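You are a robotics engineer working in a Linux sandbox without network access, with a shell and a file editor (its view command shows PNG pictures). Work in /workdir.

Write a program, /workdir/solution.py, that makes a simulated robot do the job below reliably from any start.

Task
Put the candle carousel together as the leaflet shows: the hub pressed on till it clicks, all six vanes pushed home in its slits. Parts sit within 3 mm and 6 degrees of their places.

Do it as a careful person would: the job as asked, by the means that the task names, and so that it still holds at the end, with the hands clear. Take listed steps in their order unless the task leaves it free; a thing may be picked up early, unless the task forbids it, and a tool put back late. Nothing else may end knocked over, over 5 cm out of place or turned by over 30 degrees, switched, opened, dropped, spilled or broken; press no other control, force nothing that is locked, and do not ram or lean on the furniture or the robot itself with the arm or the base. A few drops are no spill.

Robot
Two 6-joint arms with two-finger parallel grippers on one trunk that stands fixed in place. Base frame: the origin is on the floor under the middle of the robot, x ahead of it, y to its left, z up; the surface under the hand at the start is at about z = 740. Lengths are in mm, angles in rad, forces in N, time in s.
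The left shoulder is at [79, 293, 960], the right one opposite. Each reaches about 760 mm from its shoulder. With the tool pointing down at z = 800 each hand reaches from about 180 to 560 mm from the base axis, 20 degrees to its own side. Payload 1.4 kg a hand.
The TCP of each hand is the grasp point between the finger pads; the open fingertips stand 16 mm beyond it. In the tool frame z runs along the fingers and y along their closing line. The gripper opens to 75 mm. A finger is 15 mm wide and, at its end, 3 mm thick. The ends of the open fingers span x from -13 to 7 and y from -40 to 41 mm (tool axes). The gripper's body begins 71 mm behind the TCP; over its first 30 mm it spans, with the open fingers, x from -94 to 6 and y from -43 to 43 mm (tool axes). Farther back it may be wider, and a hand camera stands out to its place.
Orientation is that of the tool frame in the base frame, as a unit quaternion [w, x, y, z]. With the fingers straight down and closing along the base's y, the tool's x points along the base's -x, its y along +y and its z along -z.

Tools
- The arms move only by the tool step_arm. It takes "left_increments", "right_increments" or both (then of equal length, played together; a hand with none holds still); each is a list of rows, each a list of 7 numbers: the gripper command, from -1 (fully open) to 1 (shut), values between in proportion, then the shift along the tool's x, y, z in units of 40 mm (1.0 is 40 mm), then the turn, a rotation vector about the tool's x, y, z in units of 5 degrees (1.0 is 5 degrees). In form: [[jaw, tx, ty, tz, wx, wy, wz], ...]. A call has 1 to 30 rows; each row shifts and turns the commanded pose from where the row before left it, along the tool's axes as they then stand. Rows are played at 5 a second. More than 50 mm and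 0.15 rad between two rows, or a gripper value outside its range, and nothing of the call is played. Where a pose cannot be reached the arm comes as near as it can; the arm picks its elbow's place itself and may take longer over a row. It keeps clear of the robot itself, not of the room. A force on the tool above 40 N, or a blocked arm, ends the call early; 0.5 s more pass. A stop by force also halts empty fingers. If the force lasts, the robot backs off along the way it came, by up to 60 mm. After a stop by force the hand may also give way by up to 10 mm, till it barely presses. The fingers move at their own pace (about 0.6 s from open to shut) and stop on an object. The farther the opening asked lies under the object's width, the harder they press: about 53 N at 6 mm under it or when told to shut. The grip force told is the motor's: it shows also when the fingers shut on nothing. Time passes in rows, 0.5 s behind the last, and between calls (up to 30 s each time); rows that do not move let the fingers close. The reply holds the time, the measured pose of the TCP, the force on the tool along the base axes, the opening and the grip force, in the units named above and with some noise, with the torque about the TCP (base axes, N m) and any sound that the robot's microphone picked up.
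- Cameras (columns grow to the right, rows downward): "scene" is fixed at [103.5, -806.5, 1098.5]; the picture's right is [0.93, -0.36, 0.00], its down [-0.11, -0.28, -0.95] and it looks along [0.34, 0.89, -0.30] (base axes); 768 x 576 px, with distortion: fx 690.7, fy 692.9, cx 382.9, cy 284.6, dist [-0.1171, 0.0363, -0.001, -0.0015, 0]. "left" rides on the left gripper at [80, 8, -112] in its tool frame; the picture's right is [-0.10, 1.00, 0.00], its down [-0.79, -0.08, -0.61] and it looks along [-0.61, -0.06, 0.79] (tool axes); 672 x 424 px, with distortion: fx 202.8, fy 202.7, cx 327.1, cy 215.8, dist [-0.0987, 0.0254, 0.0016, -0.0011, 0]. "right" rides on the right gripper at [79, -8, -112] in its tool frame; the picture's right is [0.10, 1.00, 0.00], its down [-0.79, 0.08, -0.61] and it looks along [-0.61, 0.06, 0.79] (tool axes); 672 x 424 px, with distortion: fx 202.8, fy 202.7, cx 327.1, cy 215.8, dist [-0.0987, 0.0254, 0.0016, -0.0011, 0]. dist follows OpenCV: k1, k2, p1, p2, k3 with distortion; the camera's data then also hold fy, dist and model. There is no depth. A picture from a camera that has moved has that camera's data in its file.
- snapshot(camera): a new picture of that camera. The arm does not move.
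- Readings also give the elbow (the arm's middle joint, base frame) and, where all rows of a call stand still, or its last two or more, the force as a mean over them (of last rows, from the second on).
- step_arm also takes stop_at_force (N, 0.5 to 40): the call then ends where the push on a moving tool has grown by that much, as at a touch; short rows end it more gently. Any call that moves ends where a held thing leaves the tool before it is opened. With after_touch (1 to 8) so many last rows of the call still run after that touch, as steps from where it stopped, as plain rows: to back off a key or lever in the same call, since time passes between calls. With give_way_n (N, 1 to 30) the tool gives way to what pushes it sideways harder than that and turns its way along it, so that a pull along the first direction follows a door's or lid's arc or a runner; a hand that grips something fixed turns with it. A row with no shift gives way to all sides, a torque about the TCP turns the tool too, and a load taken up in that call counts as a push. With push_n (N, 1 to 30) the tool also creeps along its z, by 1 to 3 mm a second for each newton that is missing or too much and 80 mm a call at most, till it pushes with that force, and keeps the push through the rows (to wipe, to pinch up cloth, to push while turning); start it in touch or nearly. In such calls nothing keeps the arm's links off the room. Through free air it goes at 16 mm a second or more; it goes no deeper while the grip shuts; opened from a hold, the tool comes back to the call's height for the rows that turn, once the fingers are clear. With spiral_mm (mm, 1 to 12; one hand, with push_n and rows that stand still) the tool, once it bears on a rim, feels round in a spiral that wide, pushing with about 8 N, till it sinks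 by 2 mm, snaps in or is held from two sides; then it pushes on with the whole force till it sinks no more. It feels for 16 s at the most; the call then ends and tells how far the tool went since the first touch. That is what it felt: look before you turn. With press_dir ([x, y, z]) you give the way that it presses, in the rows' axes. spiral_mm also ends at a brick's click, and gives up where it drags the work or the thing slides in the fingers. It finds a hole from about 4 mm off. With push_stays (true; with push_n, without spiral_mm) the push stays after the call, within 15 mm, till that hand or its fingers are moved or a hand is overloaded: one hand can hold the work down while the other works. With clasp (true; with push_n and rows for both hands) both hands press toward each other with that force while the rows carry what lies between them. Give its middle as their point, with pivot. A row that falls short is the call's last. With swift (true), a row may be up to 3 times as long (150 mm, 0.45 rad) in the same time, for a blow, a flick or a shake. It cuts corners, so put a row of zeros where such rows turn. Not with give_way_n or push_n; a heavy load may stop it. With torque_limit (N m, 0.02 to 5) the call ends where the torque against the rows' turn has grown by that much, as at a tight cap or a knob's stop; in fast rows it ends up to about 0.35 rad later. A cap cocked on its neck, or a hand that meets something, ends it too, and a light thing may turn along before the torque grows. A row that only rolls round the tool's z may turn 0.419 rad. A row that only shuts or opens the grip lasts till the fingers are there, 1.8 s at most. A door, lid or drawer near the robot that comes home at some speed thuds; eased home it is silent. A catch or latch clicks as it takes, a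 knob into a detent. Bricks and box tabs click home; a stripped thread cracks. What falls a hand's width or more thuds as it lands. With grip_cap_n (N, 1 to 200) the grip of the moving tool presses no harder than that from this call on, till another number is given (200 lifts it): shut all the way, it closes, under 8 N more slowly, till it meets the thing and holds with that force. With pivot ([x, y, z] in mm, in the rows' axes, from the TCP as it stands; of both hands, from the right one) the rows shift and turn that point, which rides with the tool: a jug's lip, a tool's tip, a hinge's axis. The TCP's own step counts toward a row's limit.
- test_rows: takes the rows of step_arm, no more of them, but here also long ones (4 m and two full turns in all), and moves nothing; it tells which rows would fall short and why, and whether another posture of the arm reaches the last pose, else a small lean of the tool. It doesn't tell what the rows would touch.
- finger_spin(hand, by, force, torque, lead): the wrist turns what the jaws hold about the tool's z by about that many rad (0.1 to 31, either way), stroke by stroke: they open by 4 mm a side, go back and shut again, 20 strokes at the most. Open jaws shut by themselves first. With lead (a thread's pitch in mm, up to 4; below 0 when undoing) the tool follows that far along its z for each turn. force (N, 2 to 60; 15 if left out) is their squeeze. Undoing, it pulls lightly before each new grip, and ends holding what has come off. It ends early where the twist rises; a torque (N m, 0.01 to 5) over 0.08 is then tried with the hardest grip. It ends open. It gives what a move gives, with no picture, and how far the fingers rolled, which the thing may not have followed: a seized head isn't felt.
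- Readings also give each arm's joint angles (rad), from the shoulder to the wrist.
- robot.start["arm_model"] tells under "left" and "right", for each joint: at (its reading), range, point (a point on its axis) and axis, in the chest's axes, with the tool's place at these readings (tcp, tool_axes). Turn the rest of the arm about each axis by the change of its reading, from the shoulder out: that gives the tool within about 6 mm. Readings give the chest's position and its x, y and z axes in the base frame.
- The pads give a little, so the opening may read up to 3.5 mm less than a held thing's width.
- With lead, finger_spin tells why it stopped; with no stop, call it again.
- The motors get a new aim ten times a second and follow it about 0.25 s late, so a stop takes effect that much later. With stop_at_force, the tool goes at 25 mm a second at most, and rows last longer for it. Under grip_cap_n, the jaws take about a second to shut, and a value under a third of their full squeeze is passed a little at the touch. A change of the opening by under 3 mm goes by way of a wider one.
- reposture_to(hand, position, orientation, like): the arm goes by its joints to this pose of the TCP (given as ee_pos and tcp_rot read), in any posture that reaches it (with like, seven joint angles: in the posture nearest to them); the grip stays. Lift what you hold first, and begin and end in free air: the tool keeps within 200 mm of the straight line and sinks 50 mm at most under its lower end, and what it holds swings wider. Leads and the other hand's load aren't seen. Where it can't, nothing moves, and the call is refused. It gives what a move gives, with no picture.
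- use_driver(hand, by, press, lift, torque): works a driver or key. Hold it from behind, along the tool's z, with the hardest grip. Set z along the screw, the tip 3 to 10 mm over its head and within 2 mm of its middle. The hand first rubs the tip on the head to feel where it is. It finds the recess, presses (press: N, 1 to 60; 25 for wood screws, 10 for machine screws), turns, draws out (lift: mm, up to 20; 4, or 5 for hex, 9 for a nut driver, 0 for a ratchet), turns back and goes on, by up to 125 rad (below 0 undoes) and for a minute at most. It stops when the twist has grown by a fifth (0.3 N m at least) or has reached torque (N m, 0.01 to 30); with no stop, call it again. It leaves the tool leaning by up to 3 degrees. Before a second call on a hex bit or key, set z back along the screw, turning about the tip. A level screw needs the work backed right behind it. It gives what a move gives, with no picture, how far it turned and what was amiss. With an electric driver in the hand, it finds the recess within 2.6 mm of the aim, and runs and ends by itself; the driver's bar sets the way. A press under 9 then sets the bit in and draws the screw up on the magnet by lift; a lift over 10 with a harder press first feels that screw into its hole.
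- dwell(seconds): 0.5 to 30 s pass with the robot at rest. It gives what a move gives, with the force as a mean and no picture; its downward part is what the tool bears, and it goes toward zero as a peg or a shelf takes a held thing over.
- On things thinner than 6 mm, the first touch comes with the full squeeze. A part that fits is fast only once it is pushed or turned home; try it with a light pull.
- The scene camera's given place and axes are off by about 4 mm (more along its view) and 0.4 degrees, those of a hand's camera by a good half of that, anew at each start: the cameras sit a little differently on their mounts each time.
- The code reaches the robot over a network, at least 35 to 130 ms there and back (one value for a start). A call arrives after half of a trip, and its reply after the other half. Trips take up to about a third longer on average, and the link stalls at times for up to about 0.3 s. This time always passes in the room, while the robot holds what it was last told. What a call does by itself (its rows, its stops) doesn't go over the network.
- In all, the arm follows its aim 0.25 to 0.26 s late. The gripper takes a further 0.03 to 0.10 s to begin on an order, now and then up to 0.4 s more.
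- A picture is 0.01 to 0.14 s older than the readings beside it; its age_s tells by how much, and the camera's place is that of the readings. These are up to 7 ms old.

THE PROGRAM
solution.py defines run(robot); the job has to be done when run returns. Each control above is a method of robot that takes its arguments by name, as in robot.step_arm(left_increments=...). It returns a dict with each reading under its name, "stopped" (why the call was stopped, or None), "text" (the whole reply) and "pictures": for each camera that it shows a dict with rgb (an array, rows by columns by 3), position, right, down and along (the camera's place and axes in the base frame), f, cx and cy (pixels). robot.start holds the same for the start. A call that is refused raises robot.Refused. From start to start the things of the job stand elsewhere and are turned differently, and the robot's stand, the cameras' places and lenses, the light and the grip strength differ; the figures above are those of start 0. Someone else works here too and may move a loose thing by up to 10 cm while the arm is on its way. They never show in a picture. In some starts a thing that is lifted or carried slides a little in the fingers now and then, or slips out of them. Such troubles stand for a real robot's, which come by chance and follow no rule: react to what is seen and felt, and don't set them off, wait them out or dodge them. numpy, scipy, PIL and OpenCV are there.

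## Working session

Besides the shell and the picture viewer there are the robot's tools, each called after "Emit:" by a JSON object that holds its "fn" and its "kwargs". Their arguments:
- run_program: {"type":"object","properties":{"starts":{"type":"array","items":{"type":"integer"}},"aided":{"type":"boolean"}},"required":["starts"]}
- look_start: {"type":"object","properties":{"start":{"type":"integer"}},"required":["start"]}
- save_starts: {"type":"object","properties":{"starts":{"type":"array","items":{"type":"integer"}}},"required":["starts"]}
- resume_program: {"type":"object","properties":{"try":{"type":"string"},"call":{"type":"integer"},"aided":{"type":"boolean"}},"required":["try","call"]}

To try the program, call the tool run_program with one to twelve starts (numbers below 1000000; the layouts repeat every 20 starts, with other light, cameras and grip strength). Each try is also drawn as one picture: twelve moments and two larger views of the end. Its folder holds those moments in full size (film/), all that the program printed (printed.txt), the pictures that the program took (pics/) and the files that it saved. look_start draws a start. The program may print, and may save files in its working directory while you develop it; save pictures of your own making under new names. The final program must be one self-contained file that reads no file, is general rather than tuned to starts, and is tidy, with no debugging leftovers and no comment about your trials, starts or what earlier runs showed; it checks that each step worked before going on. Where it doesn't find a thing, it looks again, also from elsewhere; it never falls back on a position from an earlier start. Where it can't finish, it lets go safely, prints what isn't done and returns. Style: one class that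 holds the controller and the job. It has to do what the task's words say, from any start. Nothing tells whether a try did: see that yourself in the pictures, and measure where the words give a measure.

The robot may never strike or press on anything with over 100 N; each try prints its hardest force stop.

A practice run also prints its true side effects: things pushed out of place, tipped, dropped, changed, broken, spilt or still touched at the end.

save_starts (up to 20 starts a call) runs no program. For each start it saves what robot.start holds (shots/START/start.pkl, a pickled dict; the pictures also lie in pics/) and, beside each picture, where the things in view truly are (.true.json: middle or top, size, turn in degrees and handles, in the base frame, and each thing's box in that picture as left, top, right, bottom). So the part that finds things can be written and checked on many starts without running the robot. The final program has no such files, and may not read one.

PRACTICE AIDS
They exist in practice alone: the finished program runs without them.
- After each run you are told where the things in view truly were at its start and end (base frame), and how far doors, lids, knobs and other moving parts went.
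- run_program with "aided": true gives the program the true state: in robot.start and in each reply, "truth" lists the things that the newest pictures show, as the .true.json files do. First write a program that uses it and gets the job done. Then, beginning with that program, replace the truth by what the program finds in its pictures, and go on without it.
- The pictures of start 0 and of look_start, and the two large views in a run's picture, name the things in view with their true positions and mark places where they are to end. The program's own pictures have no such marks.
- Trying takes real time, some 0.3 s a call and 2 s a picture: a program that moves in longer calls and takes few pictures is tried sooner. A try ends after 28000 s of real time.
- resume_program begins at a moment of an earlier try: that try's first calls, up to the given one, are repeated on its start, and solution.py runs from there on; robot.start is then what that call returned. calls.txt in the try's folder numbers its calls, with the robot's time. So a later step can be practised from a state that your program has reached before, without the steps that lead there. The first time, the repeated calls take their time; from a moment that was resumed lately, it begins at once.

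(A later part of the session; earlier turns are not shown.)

View /workdir/runs/025_start198/film.png

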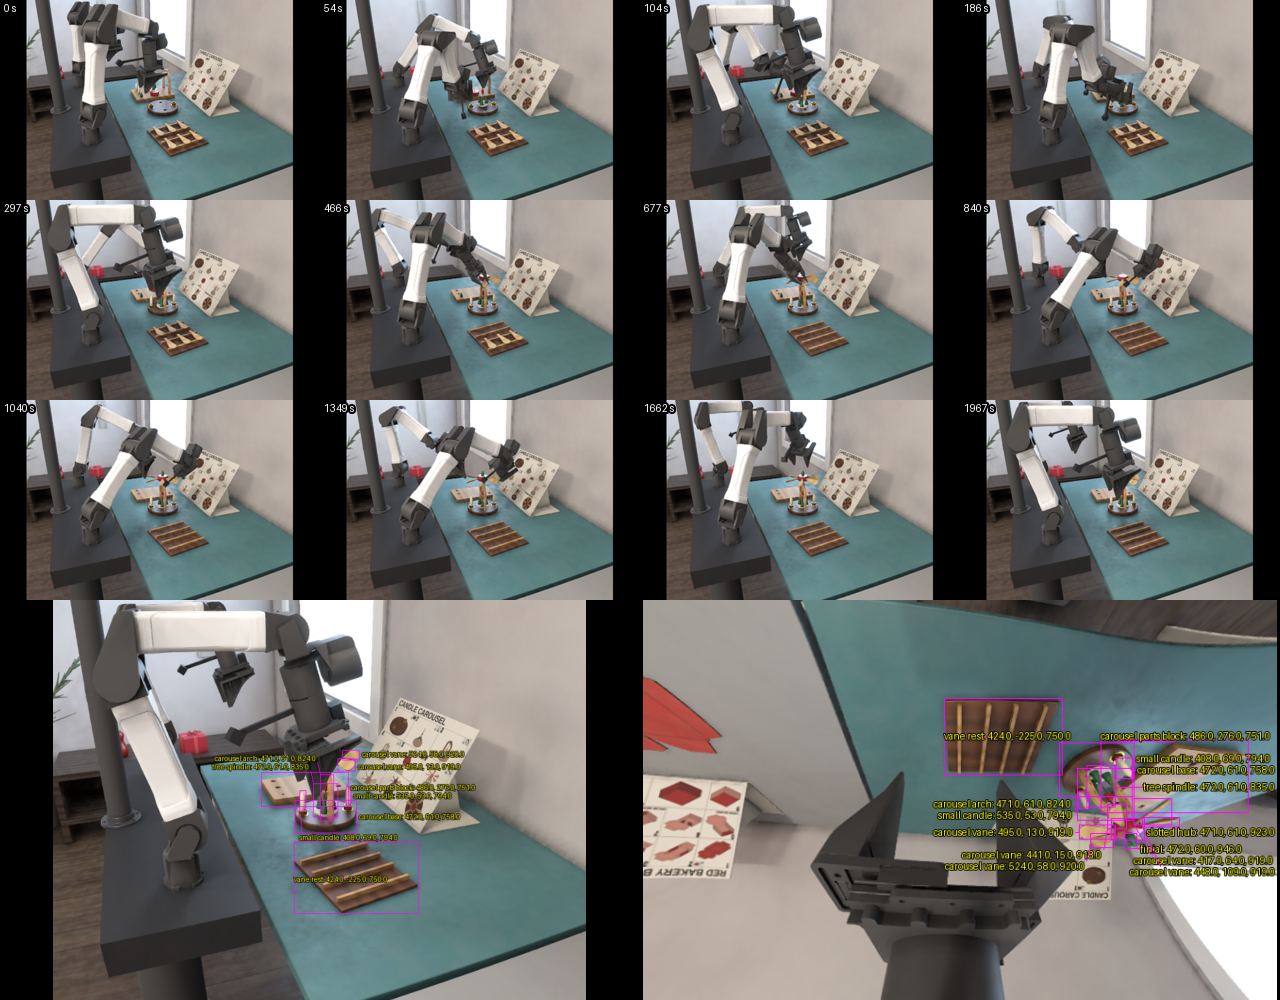

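View /workdir/runs/025_start196/film.png

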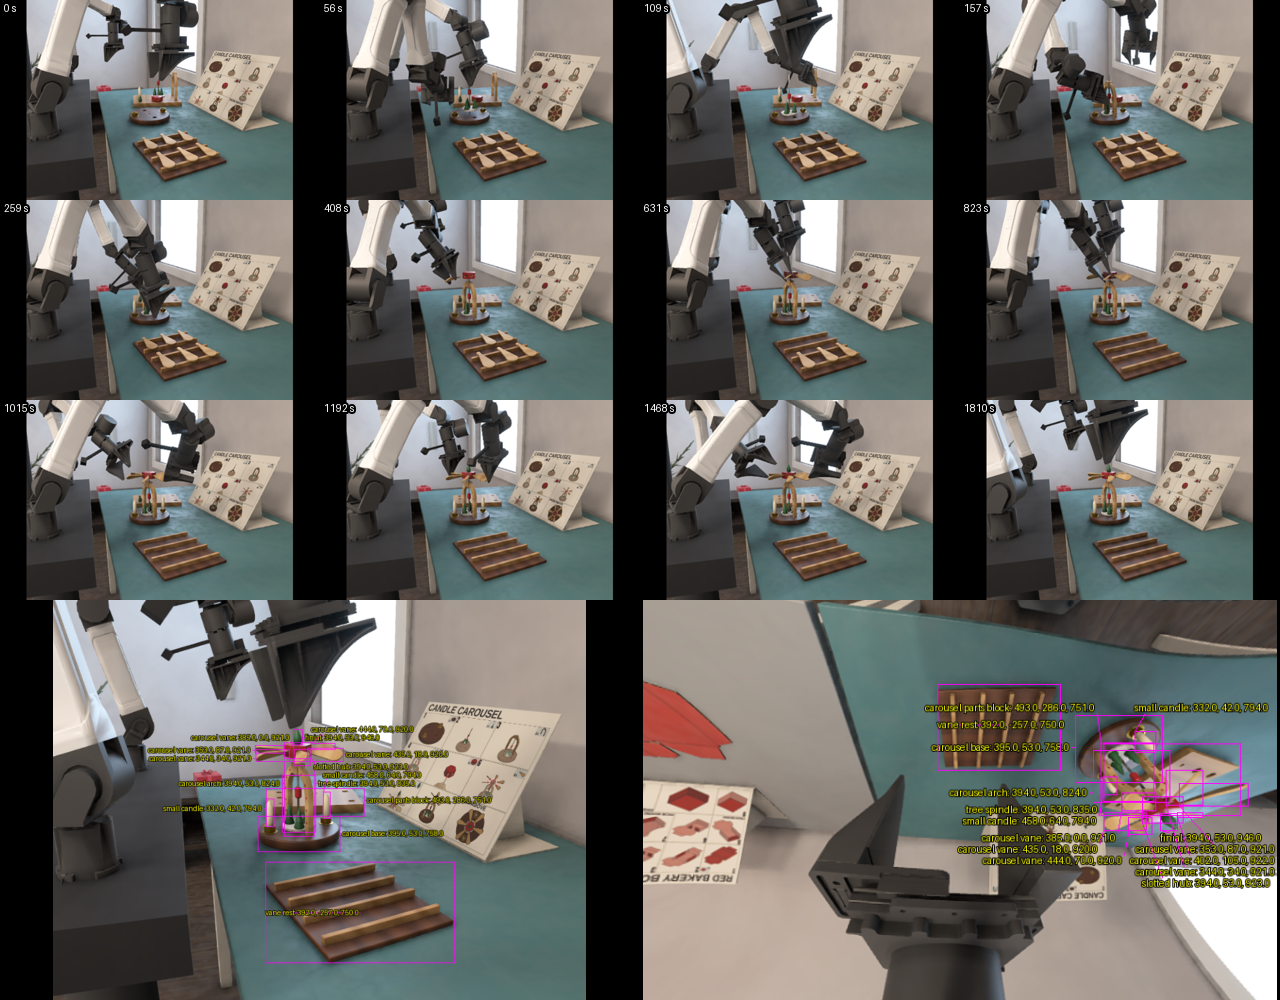

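```bash
cd /workdir/runs/025_start198 && ls pics/*.png | sed 's/pics\///;s/.png//' | sort -n | tr '\n' ' '; echo; cat pics/002_left.json; echo; ls film; awk '{printf "%s:%s%s ", $1,$2,($4=="snapshot"?"*":"")}' calls.txt | cut -c4800-9000; cat ../../dev/mont.py
```

```text
000_left 000_right 000_scene 002_left 005_right 009_left 011_left 019_left 021_left 024_right 027_left 028_right 047_left 048_right 060_left 061_right 067_left 071_left 078_left 083_left 086_right 088_left 089_right 096_left 097_right 099_left 100_right 117_left 118_right 126_left 127_right 131_left 134_left 140_left 143_left 145_right 148_left 149_right 158_left 159_right 170_left 171_right 174_left 178_left 184_left 187_left 194_right 197_left 198_right 218_left 219_right 229_left 230_right 234_left 236_left 244_left 251_left 254_right 256_left 257_right 265_left 266_right 270_left 271_right 275_right 277_right 283_right 287_right 290_left 293_right 294_left 301_right 302_left 306_right 307_left 311_right 312_left 316_right 318_right 332_right 335_right 337_left 340_right 341_left 348_right 349_left 354_right 355_left 360_right 361_left 364_right 366_right 373_right 376_right 378_left 381_right 382_left 391_right 392_left 397_right 398_left 403_right 404_left 407_right 410_right 419_right 425_right 427_left 431_right 432_left 447_right 448_left 454_right 455_left 468_right 469_left 474_right 475_left 480_right 481_left 484_right 487_right 493_right 495_right 497_left 500_right 501_left 514_right 515_left 519_right 520_left 524_right 525_left 528_right 531_right 545_right 550_right 552_left 560_right 561_left 572_right 573_left 577_right 578_left 582_right 583_left 586_left 593_right 596_left 598_right 605_left 606_right 608_right 612_left 615_right 617_left 624_right 625_left 627_left 632_right 634_left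 637_right 644_left 645_right 647_left 649_right 651_left 654_right 665_left 666_right 670_right 673_left 675_right 678_left 684_right 685_left 687_right 690_left 692_right 695_left 700_right 701_left 703_left 706_right 711_left 714_right 718_left 719_right 723_left 725_left 734_left 736_left 738_right 745_left 746_right 760_left 761_right 764_left 765_right 773_left 779_right 782_right 785_left 787_right 789_left 797_right 798_left 802_right 805_left 807_right 809_left 813_right 814_left 819_right 821_left 823_right 826_left 832_right 833_left 835_right 838_left 841_right 843_left 850_right 851_left 853_left 858_right 860_left 863_right 867_left 868_right 878_left 884_right 890_right 893_left 896_right 898_left 907_right 908_left 912_right 915_left 918_right 921_left 925_right 927_left 934_left 936_left 950_left 951_right 958_right 965_left 969_right 980_left 989_right 990_left 993_right 997_left 1013_right 1016_left 1023_right 1024_left 1032_left 1035_right 1038_left 1040_right 1051_left 1052_right 1059_left 1066_right 1069_left 1072_right 1076_left 1078_right 1085_left 1086_right 1089_right 1091_left 1095_right 1097_left 1104_right 1105_left 1115_left 1125_right 1131_left 1134_right 1138_left 1140_right 1147_left 1148_right 1153_left 1156_right 1160_left 1163_right 1170_left 1171_right 1178_left 1186_right 1189_left 1192_right 1196_left 1201_right 1208_left 1209_right 1211_right 1213_left 1215_right 1217_left 1224_right 1225_left 1232_left 1243_right 1249_left 1252_right 1256_left 1259_right 1266_left 1267_right 1274_left 1284_right 1287_right 1290_left 1292_right 1295_left 1302_right 1303_left 1310_left 1320_right 1323_left 1326_right 1329_left 1331_right 1338_left 1339_right 1349_left 1360_right 
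{"position": [245.5, 246.0, 1101.0], "right": [0.3533, 0.9352, 0.0266], "down": [0.524, -0.2214, 0.8224], "along": [0.775, -0.2767, -0.5683], "f": 202.8, "cx": 327.1, "cy": 215.8, "fy": 202.7, "dist": [-0.0987, 0.0254, 0.0016, -0.0011, 0], "model": "radial", "age_s": 0.037}
00_0s.png
01_54s.png
02_104s.png
03_186s.png
04_297s.png
05_466s.png
06_677s.png
07_840s.png
08_1040s.png
09_1349s.png
10_1662s.png
11_1967s.png
645.0 486:646.0 487:647.0 488:648.1 489:649.1 490:650.1 491:651.5 492:653.7 493:655.0 494:656.2 495:657.4 496:658.6 497:658.7* 498:663.4 499:664.6 500:665.9 501:667.1 502:667.2* 503:673.6 504:673.7* 505:675.3 506:676.5 507:677.7 508:679.0 509:680.0 510:681.0 511:681.1* 512:681.4* 513:682.7 514:683.7 515:684.7 516:685.7 517:686.7 518:687.7 519:688.8 520:689.8 521:690.8 522:691.8 523:691.9* 524:692.4* 525:693.9 526:694.9 527:696.0 528:696.1* 529:696.6* 530:699.0 531:700.4 532:702.7 533:702.8* 534:703.3* 535:705.5 536:710.9 537:711.0* 538:712.9 539:716.5 540:717.8 541:719.0 542:720.2 543:720.3* 544:722.0 545:723.0 546:723.1* 547:724.8 548:724.9* 549:727.4 550:729.6 551:731.8 552:734.1 553:735.3 554:736.5 555:736.6* 556:737.1* 557:744.2 558:744.3* 559:751.5 560:753.9 561:754.1* 562:755.7 563:756.7 564:756.8* 565:758.5 566:758.6* 567:761.1 568:763.3 569:765.5 570:767.7 571:768.9 572:770.1 573:770.3* 574:770.8* 575:778.3 576:778.5* 577:784.8 578:786.0 579:787.3 580:788.5 581:788.6* 582:790.3 583:790.4* 584:792.2 585:792.4* 586:794.8 587:797.0 588:799.3 589:801.5 590:802.7 591:803.9 592:804.0* 593:804.6* 594:806.3 595:806.4* 596:807.9 597:808.0* 598:809.6 599:809.8* 600:811.4 601:812.4 602:812.5* 603:815.0 604:817.3 605:819.5 606:821.8 607:824.0 608:826.2 609:828.4 610:830.7 611:831.9 612:833.1 613:833.2* 614:833.6* 615:839.8 616:841.4 617:841.5* 618:846.4 619:848.0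 620:848.1* 621:850.4 622:850.5* 623:852.7 624:853.7 625:853.8* 626:855.5 627:857.1 628:858.4 629:859.6 630:861.2 631:861.3* 632:861.9* 633:868.1 634:868.3* 635:875.3 636:876.1 637:876.2* 638:878.3 639:878.4* 640:880.6 641:881.6 642:881.8* 643:883.5 644:885.1 645:886.7 646:886.8* 647:887.3* 648:893.0 649:893.2* 650:900.2 651:902.8 652:902.9* 653:905.2 654:906.4 655:907.6 656:908.8 657:908.9* 658:911.2 659:912.2 660:912.4* 661:914.0 662:915.6 663:917.2 664:917.4* 665:917.9* 666:926.4 667:927.2 668:928.7 669:928.8* 670:930.8 671:931.0* 672:932.8 673:933.8 674:934.9 675:935.9 676:937.3 677:939.5 678:940.7 679:940.8* 680:947.0 681:947.1* 682:953.2 683:953.3* 684:955.1 685:956.3 686:957.5 687:958.7 688:959.7 689:960.8 690:960.9* 691:961.2* 692:962.4 693:963.4 694:964.5 695:965.5 696:966.5 697:967.5 698:968.5 699:969.6 700:970.6 701:971.8 702:973.0 703:974.2 704:975.2 705:975.4* 706:975.9* 707:977.5 708:979.7 709:979.8* 710:980.4* 711:985.2 712:986.5 713:987.7 714:988.9 715:990.5 716:992.0 717:992.1* 718:996.3 719:1000.9 720:1002.1 721:1003.4 722:1004.6 723:1004.7* 724:1007.2 725:1010.1 726:1010.2* 727:1012.1 728:1016.3 729:1016.4* 730:1018.3 731:1018.4* 732:1020.0 733:1020.1* 734:1022.7 735:1024.9 736:1027.1 737:1029.3 738:1031.5 739:1032.8 740:1034.0 741:1034.1* 742:1034.6* 743:1040.2 744:1041.8 745:1041.9* 746:1047.1 747:1048.7 748:1048.8* 749:1051.1 750:1051.2* 751:1053.4 752:1053.6* 753:1055.2 754:1056.8 755:1058.5 756:1058.6* 757:1059.1* 758:1062.4 759:1063.6 760:1064.9 761:1066.1 762:1066.2* 763:1068.1 764:1068.2* 765:1070.5 766:1070.6* 767:1072.8 768:1073.8 769:1073.9* 770:1075.6 771:1077.2 772:1078.5 773:1079.7 774:1081.3 775:1081.4* 776:1081.9* 777:1089.0 778:1089.2* 779:1095.0 780:1095.1* 781:1097.3 782:1098.3 783:1098.5* 784:1100.7 785:1100.9* 786:1102.5 787:1104.2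 788:1105.4 789:1106.6 790:1107.8 791:1109.4 792:1109.5* 793:1110.0* 794:1115.4 795:1115.5* 796:1122.5 797:1124.9 798:1126.1 799:1127.3 800:1127.4* 801:1129.7 802:1129.8* 803:1132.1 804:1133.1 805:1133.2* 806:1134.9 807:1136.5 808:1138.2 809:1138.3* 810:1138.8* 811:1145.2 812:1146.4 813:1147.6 814:1148.8 815:1155.2 816:1156.4 817:1157.6 818:1158.8 819:1159.0* 820:1163.2 821:1167.9 822:1169.1 823:1170.3 824:1171.5 825:1171.6* 826:1173.9 827:1177.0 828:1178.2 829:1179.4 830:1180.6 831:1180.8* 832:1182.6 833:1187.1 834:1187.2* 835:1189.0 836:1190.0 837:1190.2* 838:1191.9 839:1192.0* 840:1194.5 841:1196.7 842:1198.9 843:1201.2 844:1203.4 845:1205.6 846:1206.8 847:1208.0 848:1208.2* 849:1208.7* 850:1214.8 851:1216.4 852:1216.5* 853:1221.5 854:1223.1 855:1223.2* 856:1225.6 857:1226.6 858:1226.7* 859:1229.1 860:1230.1 861:1230.2* 862:1231.9 863:1233.5 864:1235.1 865:1235.2* 866:1240.1 867:1240.2* 868:1249.9 869:1251.1 870:1252.3 871:1253.5 872:1255.0 873:1259.6 874:1259.7* 875:1261.8 876:1262.0* 877:1263.9 878:
import sys,cv2,numpy as np
# usage: mont.py out cols scale files...
out,cols,sc=sys.argv[1],int(sys.argv[2]),float(sys.argv[3]); fs=sys.argv[4:]
ims=[]
for f in fs:
    crop=None
    if ':' in f: f,c=f.split(':'); crop=[int(v) for v in c.split(',')]
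    im=cv2.imread(f)
    if crop: im=im[crop[1]:crop[3],crop[0]:crop[2]]
    im=cv2.resize(im,None,fx=sc,fy=sc,interpolation=cv2.INTER_CUBIC if sc>1 else cv2.INTER_AREA)
    cv2.putText(im,f.split('/')[-1][:-4],(4,14),0,.45,(0,255,255),1); ims.append(im)
H=max(i.shape[0] for i in ims);W=max(i.shape[1] for i in ims)
ims=[np.pad(i,((0,H-i.shape[0]),(0,W-i.shape[1]),(0,0))) for i in ims]
while len(ims)%cols: ims.append(np.zeros_like(ims[0]))
cv2.imwrite(out,np.vstack([np.hstack(ims[i:i+cols]) for i in range(0,len(ims),cols)]))
```

```bash
cd /workdir && cat dev/hooks.py; cat /tmp/full.py; cat dev/watchdog.py; cat dev/mock.py
```

```text
import pickle, time, base64, zlib, traceback, os
np.set_printoptions(precision=1, suppress=True, linewidth=220)
HALF = dict(base=18, spindle=88, arch=74, finial=19, candle=32, vane=41.5, hub=12, block=11, rest=10)
STATE = None; LIMIT = 1500; OVER = True
def short(n): return n[:2] + (n[-1] if ' ' in n else '')
def six(T): return np.r_[T[:3, 3], np.degrees(rotvec(T[:3, :3]))]
_init = Trouble.__init__
def _told(self, *a):
    _init(self, *a)
    if DEV: DEV[0].say('  TROUBLE', *a)
Trouble.__init__ = _told; DEV = []
class Wrap:
    def __init__(s, robot, dev): s.r, s.d, s.start, s.Refused = robot, dev, robot.start, getattr(robot, 'Refused', Exception)
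    def step_arm(s, **k):
        s.d.calls += 1; r = s.r.step_arm(**k)
        notes = [l for l in r['text'].split('\n') if l.split(':')[0] not in r or l.startswith('heard') or 'reach' in l]
        if notes or r['stopped']: s.d.say('   NOTE', r['stopped'] or '', notes)
        return r
    def snapshot(s, **k):
        s.d.calls += 1; r = s.r.snapshot(**k); s.d.truth = r.get('truth') or []; return r
class Dev(Carousel):
    KEEP = ('tree', 'mean', 'cov', 'arms', 'seats', 'clicks', 'calls')
    def __init__(s, robot):
        s.calls = 0; s.truth = []; s.t0 = time.time(); s.logf = open('log.txt', 'w'); s.rec = []; s.pushing = None
        w = Wrap(robot, s); DEV.append(s)
        if STATE:
            st = pickle.loads(zlib.decompress(base64.b64decode(STATE))); now = dict(robot.start); w.start = st.pop('start')
            super().__init__(w); s.__dict__.update(st); s.now.update({k: v for k, v in now.items() if k != 'pictures'})
            s.now.update(st['now'])
        else: super().__init__(w)
        s.start0 = {k: v for k, v in w.start.items() if k != 'pictures'}
        s.start0['pictures'] = {c: {k: v for k, v in p.items() if k != 'rgb'} for c, p in w.start['pictures'].items()}
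    def say(s, *a): print(f"[{s.calls} t{s.now['time_s']:.0f}]", *a, file=s.logf, flush=True)
    def state(s): return {k: v for k, v in s.__dict__.items() if not callable(v) and k not in ('robot', 'forms', 'room', 'logf', 'rec', 't0', 'start0', 'truth', 'now', 'rng')}
    def mark(s, tag):
        st = s.state(); st['start'] = s.start0; st['now'] = {k: v for k, v in s.now.items() if k not in ('pictures', 'truth')}
        pickle.dump(st, open(f'ck_{s.calls:04d}_{tag.replace(" ", "")}.pkl', 'wb')); s.say('=====', tag, f'real {time.time() - s.t0:.0f}')
    def grip(s, name): s.mark('pick ' + name); s.pushing = name; return super().grip(name)
    def insert(s, name): s.mark('place ' + name); s.pushing = name; return super().insert(name)
    def finish(s, name, *a):
        s.mark('finish ' + name); name == 'finial' and s.say('  entered', s.vanes()); super().finish(name, *a)
        s.say('  DONE' if s.done[name] else '  NOTDONE', name, six(inv(s.place_of(s.seats[name])) @ s.where(name)), s.tr())
    def release(s, side):
        if s.pushing == 'finial': s.say('  pushed', s.vanes())
        super().release(side)
        if s.pushing == 'finial': s.say('  released', s.vanes())
    def swing(s, name, home): r = super().swing(name, home); s.say('  swing', s.tr()); return r
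    def squeeze(s, name, angle=0):
        s.mark(('turn ' if angle else 'squeeze ') + name); s.pushing = name; s.say('  before', s.vanes()); s.sq = True
        try: super().squeeze(name, angle)
        finally: s.sq = False
        s.say('  after', s.vanes(), '|', s.seen())
    def flick(s, name, h):
        s.mark(f'level {name}'); s.pushing = name; s.say('  before', s.vanes()); s.lv = True
        try: super().flick(name, h)
        finally: s.lv = False
        s.say('  after', s.vanes(), '|', s.seen())
    def choose_stances(s, pair, *a):
        t = time.time(); r = super().choose_stances(pair, *a); s.say('  stances', [(x[0][0], x[1][-1], round(bearing(s.outward(x[1]))), x[2]) for x in r], f'{time.time() - t:.0f}s'); return r
    def send(s, commands, rest):
        two = getattr(s, 'lv', False) and len(commands) == 2
        if two: s.say('   l0', s.vanes(), '|', s.seen())
        super().send(commands, rest)
        if two: s.say('   l1', s.vanes())
    def ease(s, goals, rows):
        super().ease(goals, rows); out = ''
        for side, (T, F) in goals.items():
            d = (s.where(side) - T)[:3, 3]; way = unit((T - s.where('hub'))[:3, 3] * [1, 1, 0])
            out += f" {side[0]}[{d @ way:+.1f} {cross(way, d)[2]:+.1f} {d[2]:+.1f}] z{T[2, 3] - s.where('hub')[2, 3]:.1f}"
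        s.say('   sq', s.vanes(), out)
    def vanes(s):
        t = s.now.get('truth') or []; H = [x for x in t if x['name'].endswith('hub')]
        if not H: return ''
        h = H[0]; V = sorted((x for x in t if x['name'].endswith('vane') and x['centre'][2] > 850), key=lambda x: round((x['yaw'] - h['yaw']) / 60) % 6)
        return f"hub{np.array(h['centre']).astype(int)}{h['yaw']:.0f}/{h['tilt']} " + ' '.join(f"{(x['yaw'] - h['yaw'] + 30) % 60 - 30:+.0f}/{np.ptp(x['foot_top_z']):.0f}/{length(np.subtract(x['centre'], h['centre'])[:2]):.0f}" for x in V)
    def seen(s):
        t = s.now.get('truth') or []; H = [x for x in t if x['name'].endswith('hub')]; V = [x for x in t if x['name'].endswith('vane')]; out = []
        for n in VANES:
            if n in s.seats:
                out.append(f"{n[-1]}:" + '%.1f/%.1f/%.1f' % tuple(six(inv(s.place_of(s.seats[n])) @ s.where(n))[2:5]))
                if H and V:
                    x = min(V, key=lambda x: length(x['centre'] - apply(s.where(n), [0, 0, 41.5])))
                    if length(x['centre'] - apply(s.where(n), [0, 0, 41.5])) < 22: out[-1] += f"({(x['yaw'] - H[0]['yaw'] + 30) % 60 - 30:+.0f})"
        return ' '.join(out)
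    def inspect(s):
        s.mark('inspect'); s.say('  before', s.vanes(), '|', s.seen()); super().inspect(); s.say('  after', s.vanes(), '|', s.seen(), 'droop', np.array([s.droop(v) for v in VANES]))
        for n in s.seats: s.say('  insp', n, six(inv(s.place_of(s.seats[n])) @ s.where(n)))
    def recover(s): s.mark('recover'); s.say('  RECOVER', s.tr(True)); return super().recover()
    def tr(s, every=False):
        t = s.now.get('truth') or []; H = [np.array(x['centre']) for x in t if x['name'].endswith('hub')]
        return ' '.join(f"{x['name'].split()[-1][:2]}{np.array(x['centre']).astype(int)}{x['yaw']:.0f}/{x['tilt']}".replace('  ', ' ') + (f"r{length((x['centre'] - H[0])[:2]):.1f}" if H and x['name'].endswith('vane') and x['centre'][2] > 800 else '')
                        for x in t if every or x['name'].split()[-1] in ('hub', 'arch', (s.pushing or ' x').split()[0]) and x['centre'][2] > 790)
    def push(s, name, home, *a):
        s.ps = (name, home); s.trace = []
        try: return super().push(name, home, *a)
        finally: s.ps = None; s.say('  push', ' '.join(s.trace), s.tr() if name in VANES else '')
    def watch(s, name, seat):
        r = super().watch(name, seat); s.say('  watch', name, six(inv(s.place_of(seat)) @ s.where(name)), 'hub', s.where('hub', 'base')[:2, 3] if 'hub' in s.seats else '', s.tr() if name in VANES else ''); return r
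    def bend(s, side, force, point): s.lastF = length(force); return super().bend(side, force, point)
    def drive(s, side, path, load=None):
        a = s.arms[side]; q0 = a.q
        try: return super().drive(side, path, load)
        finally:
            s.rec.append(dict(side=side, q0=q0, path=np.array(path), q=a.q, cmd=a.command, load=load, sag=a.sag.copy(), F=s.now[side + '_contact_force'], call=s.calls))
            if getattr(s, 'ps', None):
                n, home = s.ps; d = (inv(home) @ s.where(n))[:3, 3]
                s.trace.append(f"{d[2]:.1f}/{length(d[:2]):.1f}" + (f'@{s.lastF:.0f}' if s.lastF else ''))
    def steer(s, side, T, within, point=(0, 0, 0), *a):
        c = s.calls; super().steer(side, T, within, point, *a)
        s.say('  steer', s.calls - c, apply(s.where(side), point) - apply(T, point), f'{apart(s.where(side), T)[1]:.1f}deg')
    def travel(s, side, goal, *a):
        super().travel(side, goal, *a); T = s.where(side); z = T[:3, 2]
        s.say('  travel', side, T[:3, 3], f'head {bearing(z):.0f} lean {np.degrees(np.arccos(-z[2])):.0f} leeway {s.leeway(side, s.arms[side].q):.2f}')
    def prepare(s, pic, side): return super().prepare(pic, side) if 'rgb' in pic else None
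    def fit(s, pic, names):
        if pic is None: return {}
        m = super().fit(pic, names); s.match = m; s.first = getattr(s, 'first', None) or m; return m
    def find_part(s, pic, name):
        t = time.time(); r = super().find_part(pic, name); s.say('  find_part', name, r, six(s.where(name) @ inv(kind_of(name).lying[0])) if r else '', f'{time.time() - t:.0f}s'); return r
    def choose_grasp(s, name):
        t = time.time(); g, w = super().choose_grasp(name); G = s.where(name) @ g
        s.say('  grasp', name, g[:3, 3], w, f'lean {np.degrees(np.arccos(-G[2, 2])):.0f} {time.time() - t:.0f}s'); return g, w
    def find(s, pic, name, *a):
        r = super().find(pic, name, *a); s.say('  find', name, r, six(s.where(name)) if r else ''); return r
    def study(s, pic):
        s.first = None; before = s.belief(); r = super().study(pic)
        txt = ' '.join(f"{short(n)}:{k}/{v * 100:.0f}" for n, (k, v) in sorted(s.first.items()) if k >= 12)
        s.say('  look', pic['camera'][0], txt, ' '.join('LOST:' + short(n) for n, v in r.items() if v < MATCH), s.rel())
        pickle.dump(dict(pic={k: v for k, v in pic.items() if k not in ('rgb', 'image', 'shares')}, before=before, after=s.belief(), arms=s.arms, truth=s.truth,
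                         now={k: v for k, v in s.now.items() if k not in ('pictures', 'truth', 'text')}), open(f'lk_{s.calls:04d}.pkl', 'wb'))
        return r
    def rel(s):
        n = s.held('left') or s.held('right') or s.pushing
        if not n or n not in s.known() or 'base' not in s.tree: return ''
        k = n.split()[0]; est = apply(s.where(n, 'base'), [0, 0, HALF[k]]); out = f'| {short(n)} {est}'
        B = [t for t in s.truth if t['name'].endswith('base')]; P = [t for t in s.truth if t['name'].endswith(k)]
        if B and P:
            B = inv(at(*B[0]['centre']) @ rz(B[0]['yaw']) @ at(0, 0, -18))
            if (B @ s.where('base'))[0, 0] < 0: B = rz(180) @ B
            t = min(P, key=lambda t: length(apply(B, t['centre']) - est)); out += f" true{apply(B, t['centre']) - est} tilt{t['tilt']}"
        return out
def run(robot):
    off = _watchdog(LIMIT); c = None
    try: c = Dev(robot); script(c)
    except BaseException as e:
        print(traceback.format_exc()[-700:] if not isinstance(e, Trouble) else f'TROUBLE {e}')
        if c: c.say('EXC', repr(e))
    finally:
        off()
        if c: c.mark('end'); pickle.dump(c.rec, open('rec.pkl', 'wb')); print('calls', c.calls, 'sim', c.now['time_s'], 'real', round(time.time() - c.t0))
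LIMIT = 2200
def script(c): c.work()

def _watchdog(seconds):
    import signal, threading, os, sys
    def bell(*_): raise KeyboardInterrupt('watchdog')
    try: signal.signal(signal.SIGALRM, bell); signal.alarm(seconds)
    except Exception as e: print('no alarm', e)
    def kill(): print('watchdog kill', flush=True); os._exit(3)
    t = threading.Timer(seconds + 60, kill); t.daemon = True; t.start()
    def off():
        t.cancel()
        try: signal.alarm(0)
        except Exception: pass
    return off
# kinematic mock: plans and motions only
import sys,pickle,time,traceback; sys.path.insert(0,'/workdir/dev')
from sol import *; from truthlib import truth,start
np.set_printoptions(precision=0,suppress=True,linewidth=190)
HALF=dict(base=18,block=11,rest=10)
class M(Carousel):
    def __init__(s,i):
        class R: Refused=KeyError
        R.start=start(i); super().__init__(R); s.D=truth(i); s.t=0; s.out=[]; s.low=99; s.parks=0
    def send(s,cmds,rest):
      for side,commands in cmds.items():
        a=s.arms[side]; s.t+=.2*(len(commands)+rest)+.6
        if len(commands): a.command=commands[-1]; s.read_joints(side,a.command)
        h=s.held(side); w=getattr(s,'w',0)
        s.now[side+'_opening']=max(37.5*(1-a.jaw),w-1 if a.jaw==1 else 0)
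        if h=='hub' and s.where('hub')[2,3]<911.5 and s.where('hub')[2,3]>900 and length(s.where('hub','base')[:2,3])<2: s.clicked=True
    def bend(s,*a): return 0
    def choose_grasp(s,name):
        r=super().choose_grasp(name); s.w=r[1]; s.out.append(str(r[0][:3,3].round()).replace(' ',',').replace(',,',',').replace('.','') if name in VANES else ''); return r
    def best_pose(s,*a,**k):
        r=super().best_pose(*a,**k); s.merit=r[0]; return r
    def snap(s,side): return None
    def study(s,pic): return {n:1 for n in s.known()}
    def fit(s,*a): return {}
    def prepare(s,*a): return None
    def find(s,pic,n,*a):
        t=s.D[n][0]; s.hang(n,None,at(*t['centre'])@rz(t['yaw'])@at(0,0,-HALF[n]),np.zeros(6)); return True
    def finish(s,name,*a): s.note(kind_of(name).side,f'm{s.merit:.1f}'); return super().finish(name,*a)
    def note(s,side,x=''):
        z=s.where(side)[:3,2]; s.out.append(f'{side[0]}{bearing(z):.0f}/{np.degrees(np.arccos(-z[2])):.0f}{x}')
    def grip(s,n,*a): s.out.append('|'+n[:2]); super().grip(n,*a)
    def choose_stances(s,pair,*k):
        t=time.time(); r=super().choose_stances(pair,*k); s.out.append('|'+str([(a[0],round(bearing(s.outward(b))),c,round(s.leeway(a,s.posture(a,k[0](b,c,0))),2).item()) for a,b,c in r]).replace(' ','').replace("'",'')+f'{time.time()-t:.0f}s'); return r
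    def travel(s,side,T,*a):
        if T is PARKING[side]: s.out.append('P')
        return super().travel(side,T,*a)
    def post_watcher(s,side,point,*a):
        super().post_watcher(side,point,*a); e=s.where(side+" camera")[:3,3]-point; s.out.append(f'w{length(e):.0f}@{bearing(e):.0f}^{np.degrees(np.arcsin(e[2]/length(e))):.0f}')
if __name__=='__main__':
  for i in eval(sys.argv[1]):
    t=time.time(); m=M(i)
    try:
        m.work()
        for s in SIDES: m.park(s)
    except Trouble as e: m.out.append('TROUBLE '+str(e))
    print(i,f'{time.time()-t:.0f}s sim{m.t:.0f}',' '.join(m.out),flush=True)
```

```bash
cd /workdir && P=runs/025_start198/pics; C=:200,90,460,290; python3 dev/mont.py v/m.png 4 1.9 $P/596_left.png$C $P/598_right.png$C $P/615_right.png$C $P/617_left.png$C $P/634_left.png$C $P/637_right.png$C $P/651_left.png$C $P/654_right.png$C $P/787_right.png$C $P/789_left.png$C $P/896_right.png$C $P/898_left.png$C $P/1038_left.png$C $P/1040_right.png$C $P/1076_left.png$C $P/1078_right.png$C
```

```text
(no output)
```

View /workdir/v/m.png

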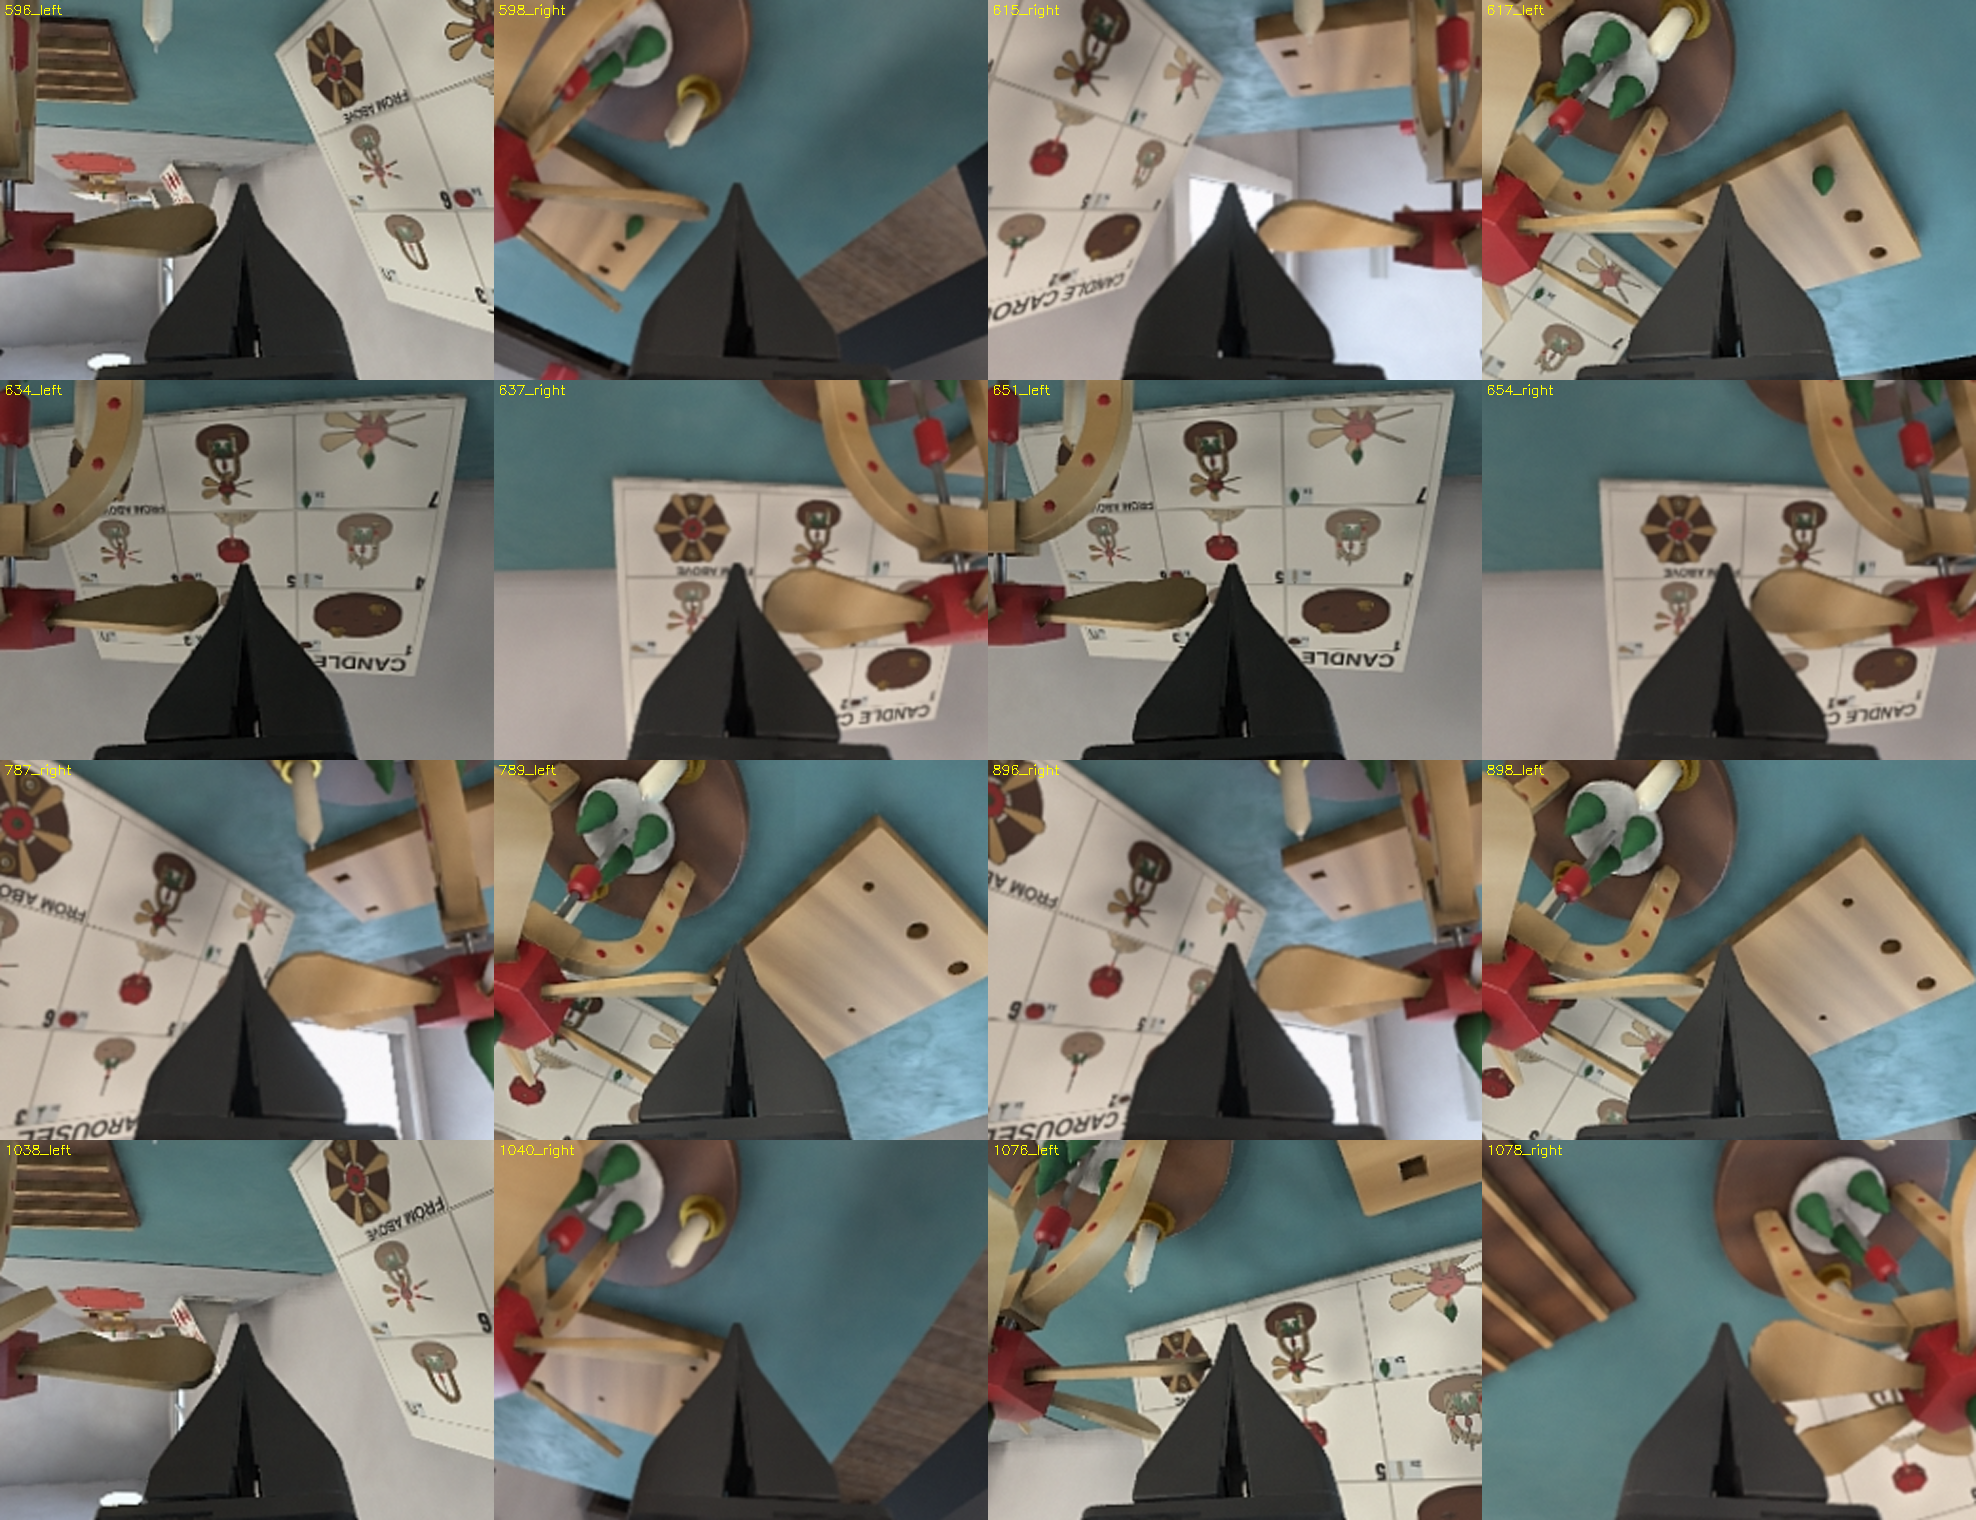

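```bash
cd /workdir && P=runs/025_start198/pics; C=:130,60,540,330; python3 dev/mont.py v/m.png 4 1.2 $(for n in 675_right 678_left 684_right 685_left 692_right 695_left 700_right 701_left 711_left 714_right 718_left 719_right 807_right 809_left 813_right 814_left 823_right 826_left 832_right 833_left 841_right 843_left 850_right 851_left; do echo $P/$n.png$C; done); awk '$1>=864{printf "%s%s ", ($4=="snapshot"?"*" $1 "@" int($2):sprintf("%.1f",$2-p)),""} {p=$2}' runs/025_start198/calls.txt
```

```text
1.6 *865@1235 4.9 *867@1240 9.7 1.2 1.2 1.2 1.5 4.6 *874@1259 2.1 *876@1262 1.9 1.0 1.0 1.0 1.1 1.0 1.0 1.4 1.4 2.2 1.3 1.2 1.2 *890@1278 *891@1279 2.2 4.6 1.2 1.2 1.2 *897@1289 2.0 6.8 0.8 1.2 1.2 1.2 *904@1303 1.8 1.0 1.1 *908@1307 1.6 1.2 1.2 1.3 1.0 1.2 1.2 1.2 1.1 1.0 *919@1319 2.5 2.2 2.2 2.3 2.2 2.2 1.2 1.3 *928@1335 *929@1336 5.8 1.8 *932@1343 5.6 2.0 *935@1351 2.1 1.2 1.2 1.2 1.1 1.2 1.2 1.2 1.0 1.3 1.2 1.2 1.0 1.0 1.0 *951@1369 2.5 1.0 *954@1373 1.9 1.6 1.2 1.2 1.2 1.6 *961@1382 *962@1382 2.1 5.5 1.2 1.2 1.2 6.9 1.4 *970@1402 2.1 5.9 *973@1410 1.7 1.0 *976@1413 1.6 *978@1415 2.5 2.2 2.3 2.3 1.2 1.2 1.2 1.2 1.3 *988@1430 *989@1431 6.5 1.2 1.2 1.3 4.2 2.1 *996@1447 4.2 1.7 4.6 1.2 1.2 1.2 *1003@1462 2.1 4.0 *1006@1468 2.1 4.7 *1009@1475 1.7 1.0 1.0 *1013@1478 1.7 *1015@1480 2.5 2.4 2.2 2.2 1.2 1.3 *1022@1492 *1023@1493 5.5 *1025@1498 5.7 *1027@1504 1.7 1.0 1.0 *1031@1508 1.7 *1033@1510 2.5 2.2 2.2 2.2 1.2 1.3 *1040@1521 *1041@1522 5.1 1.2 1.2 1.2 5.1 1.3 1.2 1.2 1.8 *1051@1541 4.3 1.2 1.2 1.2 1.6 4.7 1.2 1.2 1.3 *1061@1559 2.4 4.0 1.3 1.2 1.2 *1067@1570 2.2 4.6 *1070@1577 1.8 1.0 *1073@1579 1.8 *1075@1581 2.5 2.2 2.3 2.2 1.2 1.2 *1082@1593 *1083@1594 5.7 1.3 1.2 1.2 *1088@1603 7.5 2.2 *1091@1613 1.7 1.0 1.0 *1095@1617 1.4 1.1 *1098@1619 2.4 2.2 2.3 2.2 1.2 1.2 *1105@1631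 *1106@1632 6.4 1.2 1.2 1.2 4.1 1.7 *1113@1647 4.2 1.2 1.3 1.2 1.6 4.6 *1120@1662 2.1 4.2 *1123@1668 2.4 4.9 *1126@1676 1.8 1.1 1.0 *1130@1680 1.7 1.2 1.2 1.2 *1135@1685 2.5 2.3 2.2 2.2 1.2 1.2 *1142@1697 *1143@1697 5.6 *1145@1703 6.1 *1147@1709 1.7 *1149@1711 1.7 *1151@1713 2.4 2.3 2.2 2.2 1.2 1.3 *1158@1724 *1159@1725 5.2 1.2 1.2 1.2 4.9 2.1 *1166@1741 4.3 1.2 1.2 1.2 1.6 4.7 1.2 1.2 1.2 *1176@1759 2.2 5.0 1.3 1.2 1.2 *1182@1770 2.0 4.3 *1185@1776 1.6 1.2 1.0 *1189@1780 1.5 1.0 *1192@1783 2.5 2.3 2.2 2.2 1.2 1.3 *1199@1795 *1200@1795 6.0 1.2 1.2 1.3 4.2 2.3 *1207@1811 4.3 1.2 1.2 1.2 1.7 4.6 1.2 1.2 1.3 *1217@1829 2.1 2.8 *1220@1834 2.1 3.7 *1223@1840 1.7 *1225@1842 1.4 *1227@1844 2.4 2.3 2.2 2.2 1.2 1.2 *1234@1855 *1235@1856 4.9 1.2 1.3 1.2 4.9 1.6 *1242@1871 4.3 1.2 1.2 1.2 1.7 4.6 1.2 1.2 1.2 *1252@1889 2.2 5.0 *1255@1896 2.2 4.3 *1258@1903 1.5 1.0 *1261@1906 1.5 *1263@1907 2.5 2.2 2.6 2.2 1.2 1.2 *1270@1919 *1271@1920 6.2 1.2 1.3 1.2 4.3 1.2 1.2 1.2 2.1 *1281@1940 4.3 1.2 1.2 1.3 1.6 4.6 1.3 1.2 1.2 *1291@1958 4.9 1.2 1.2 1.2 
```

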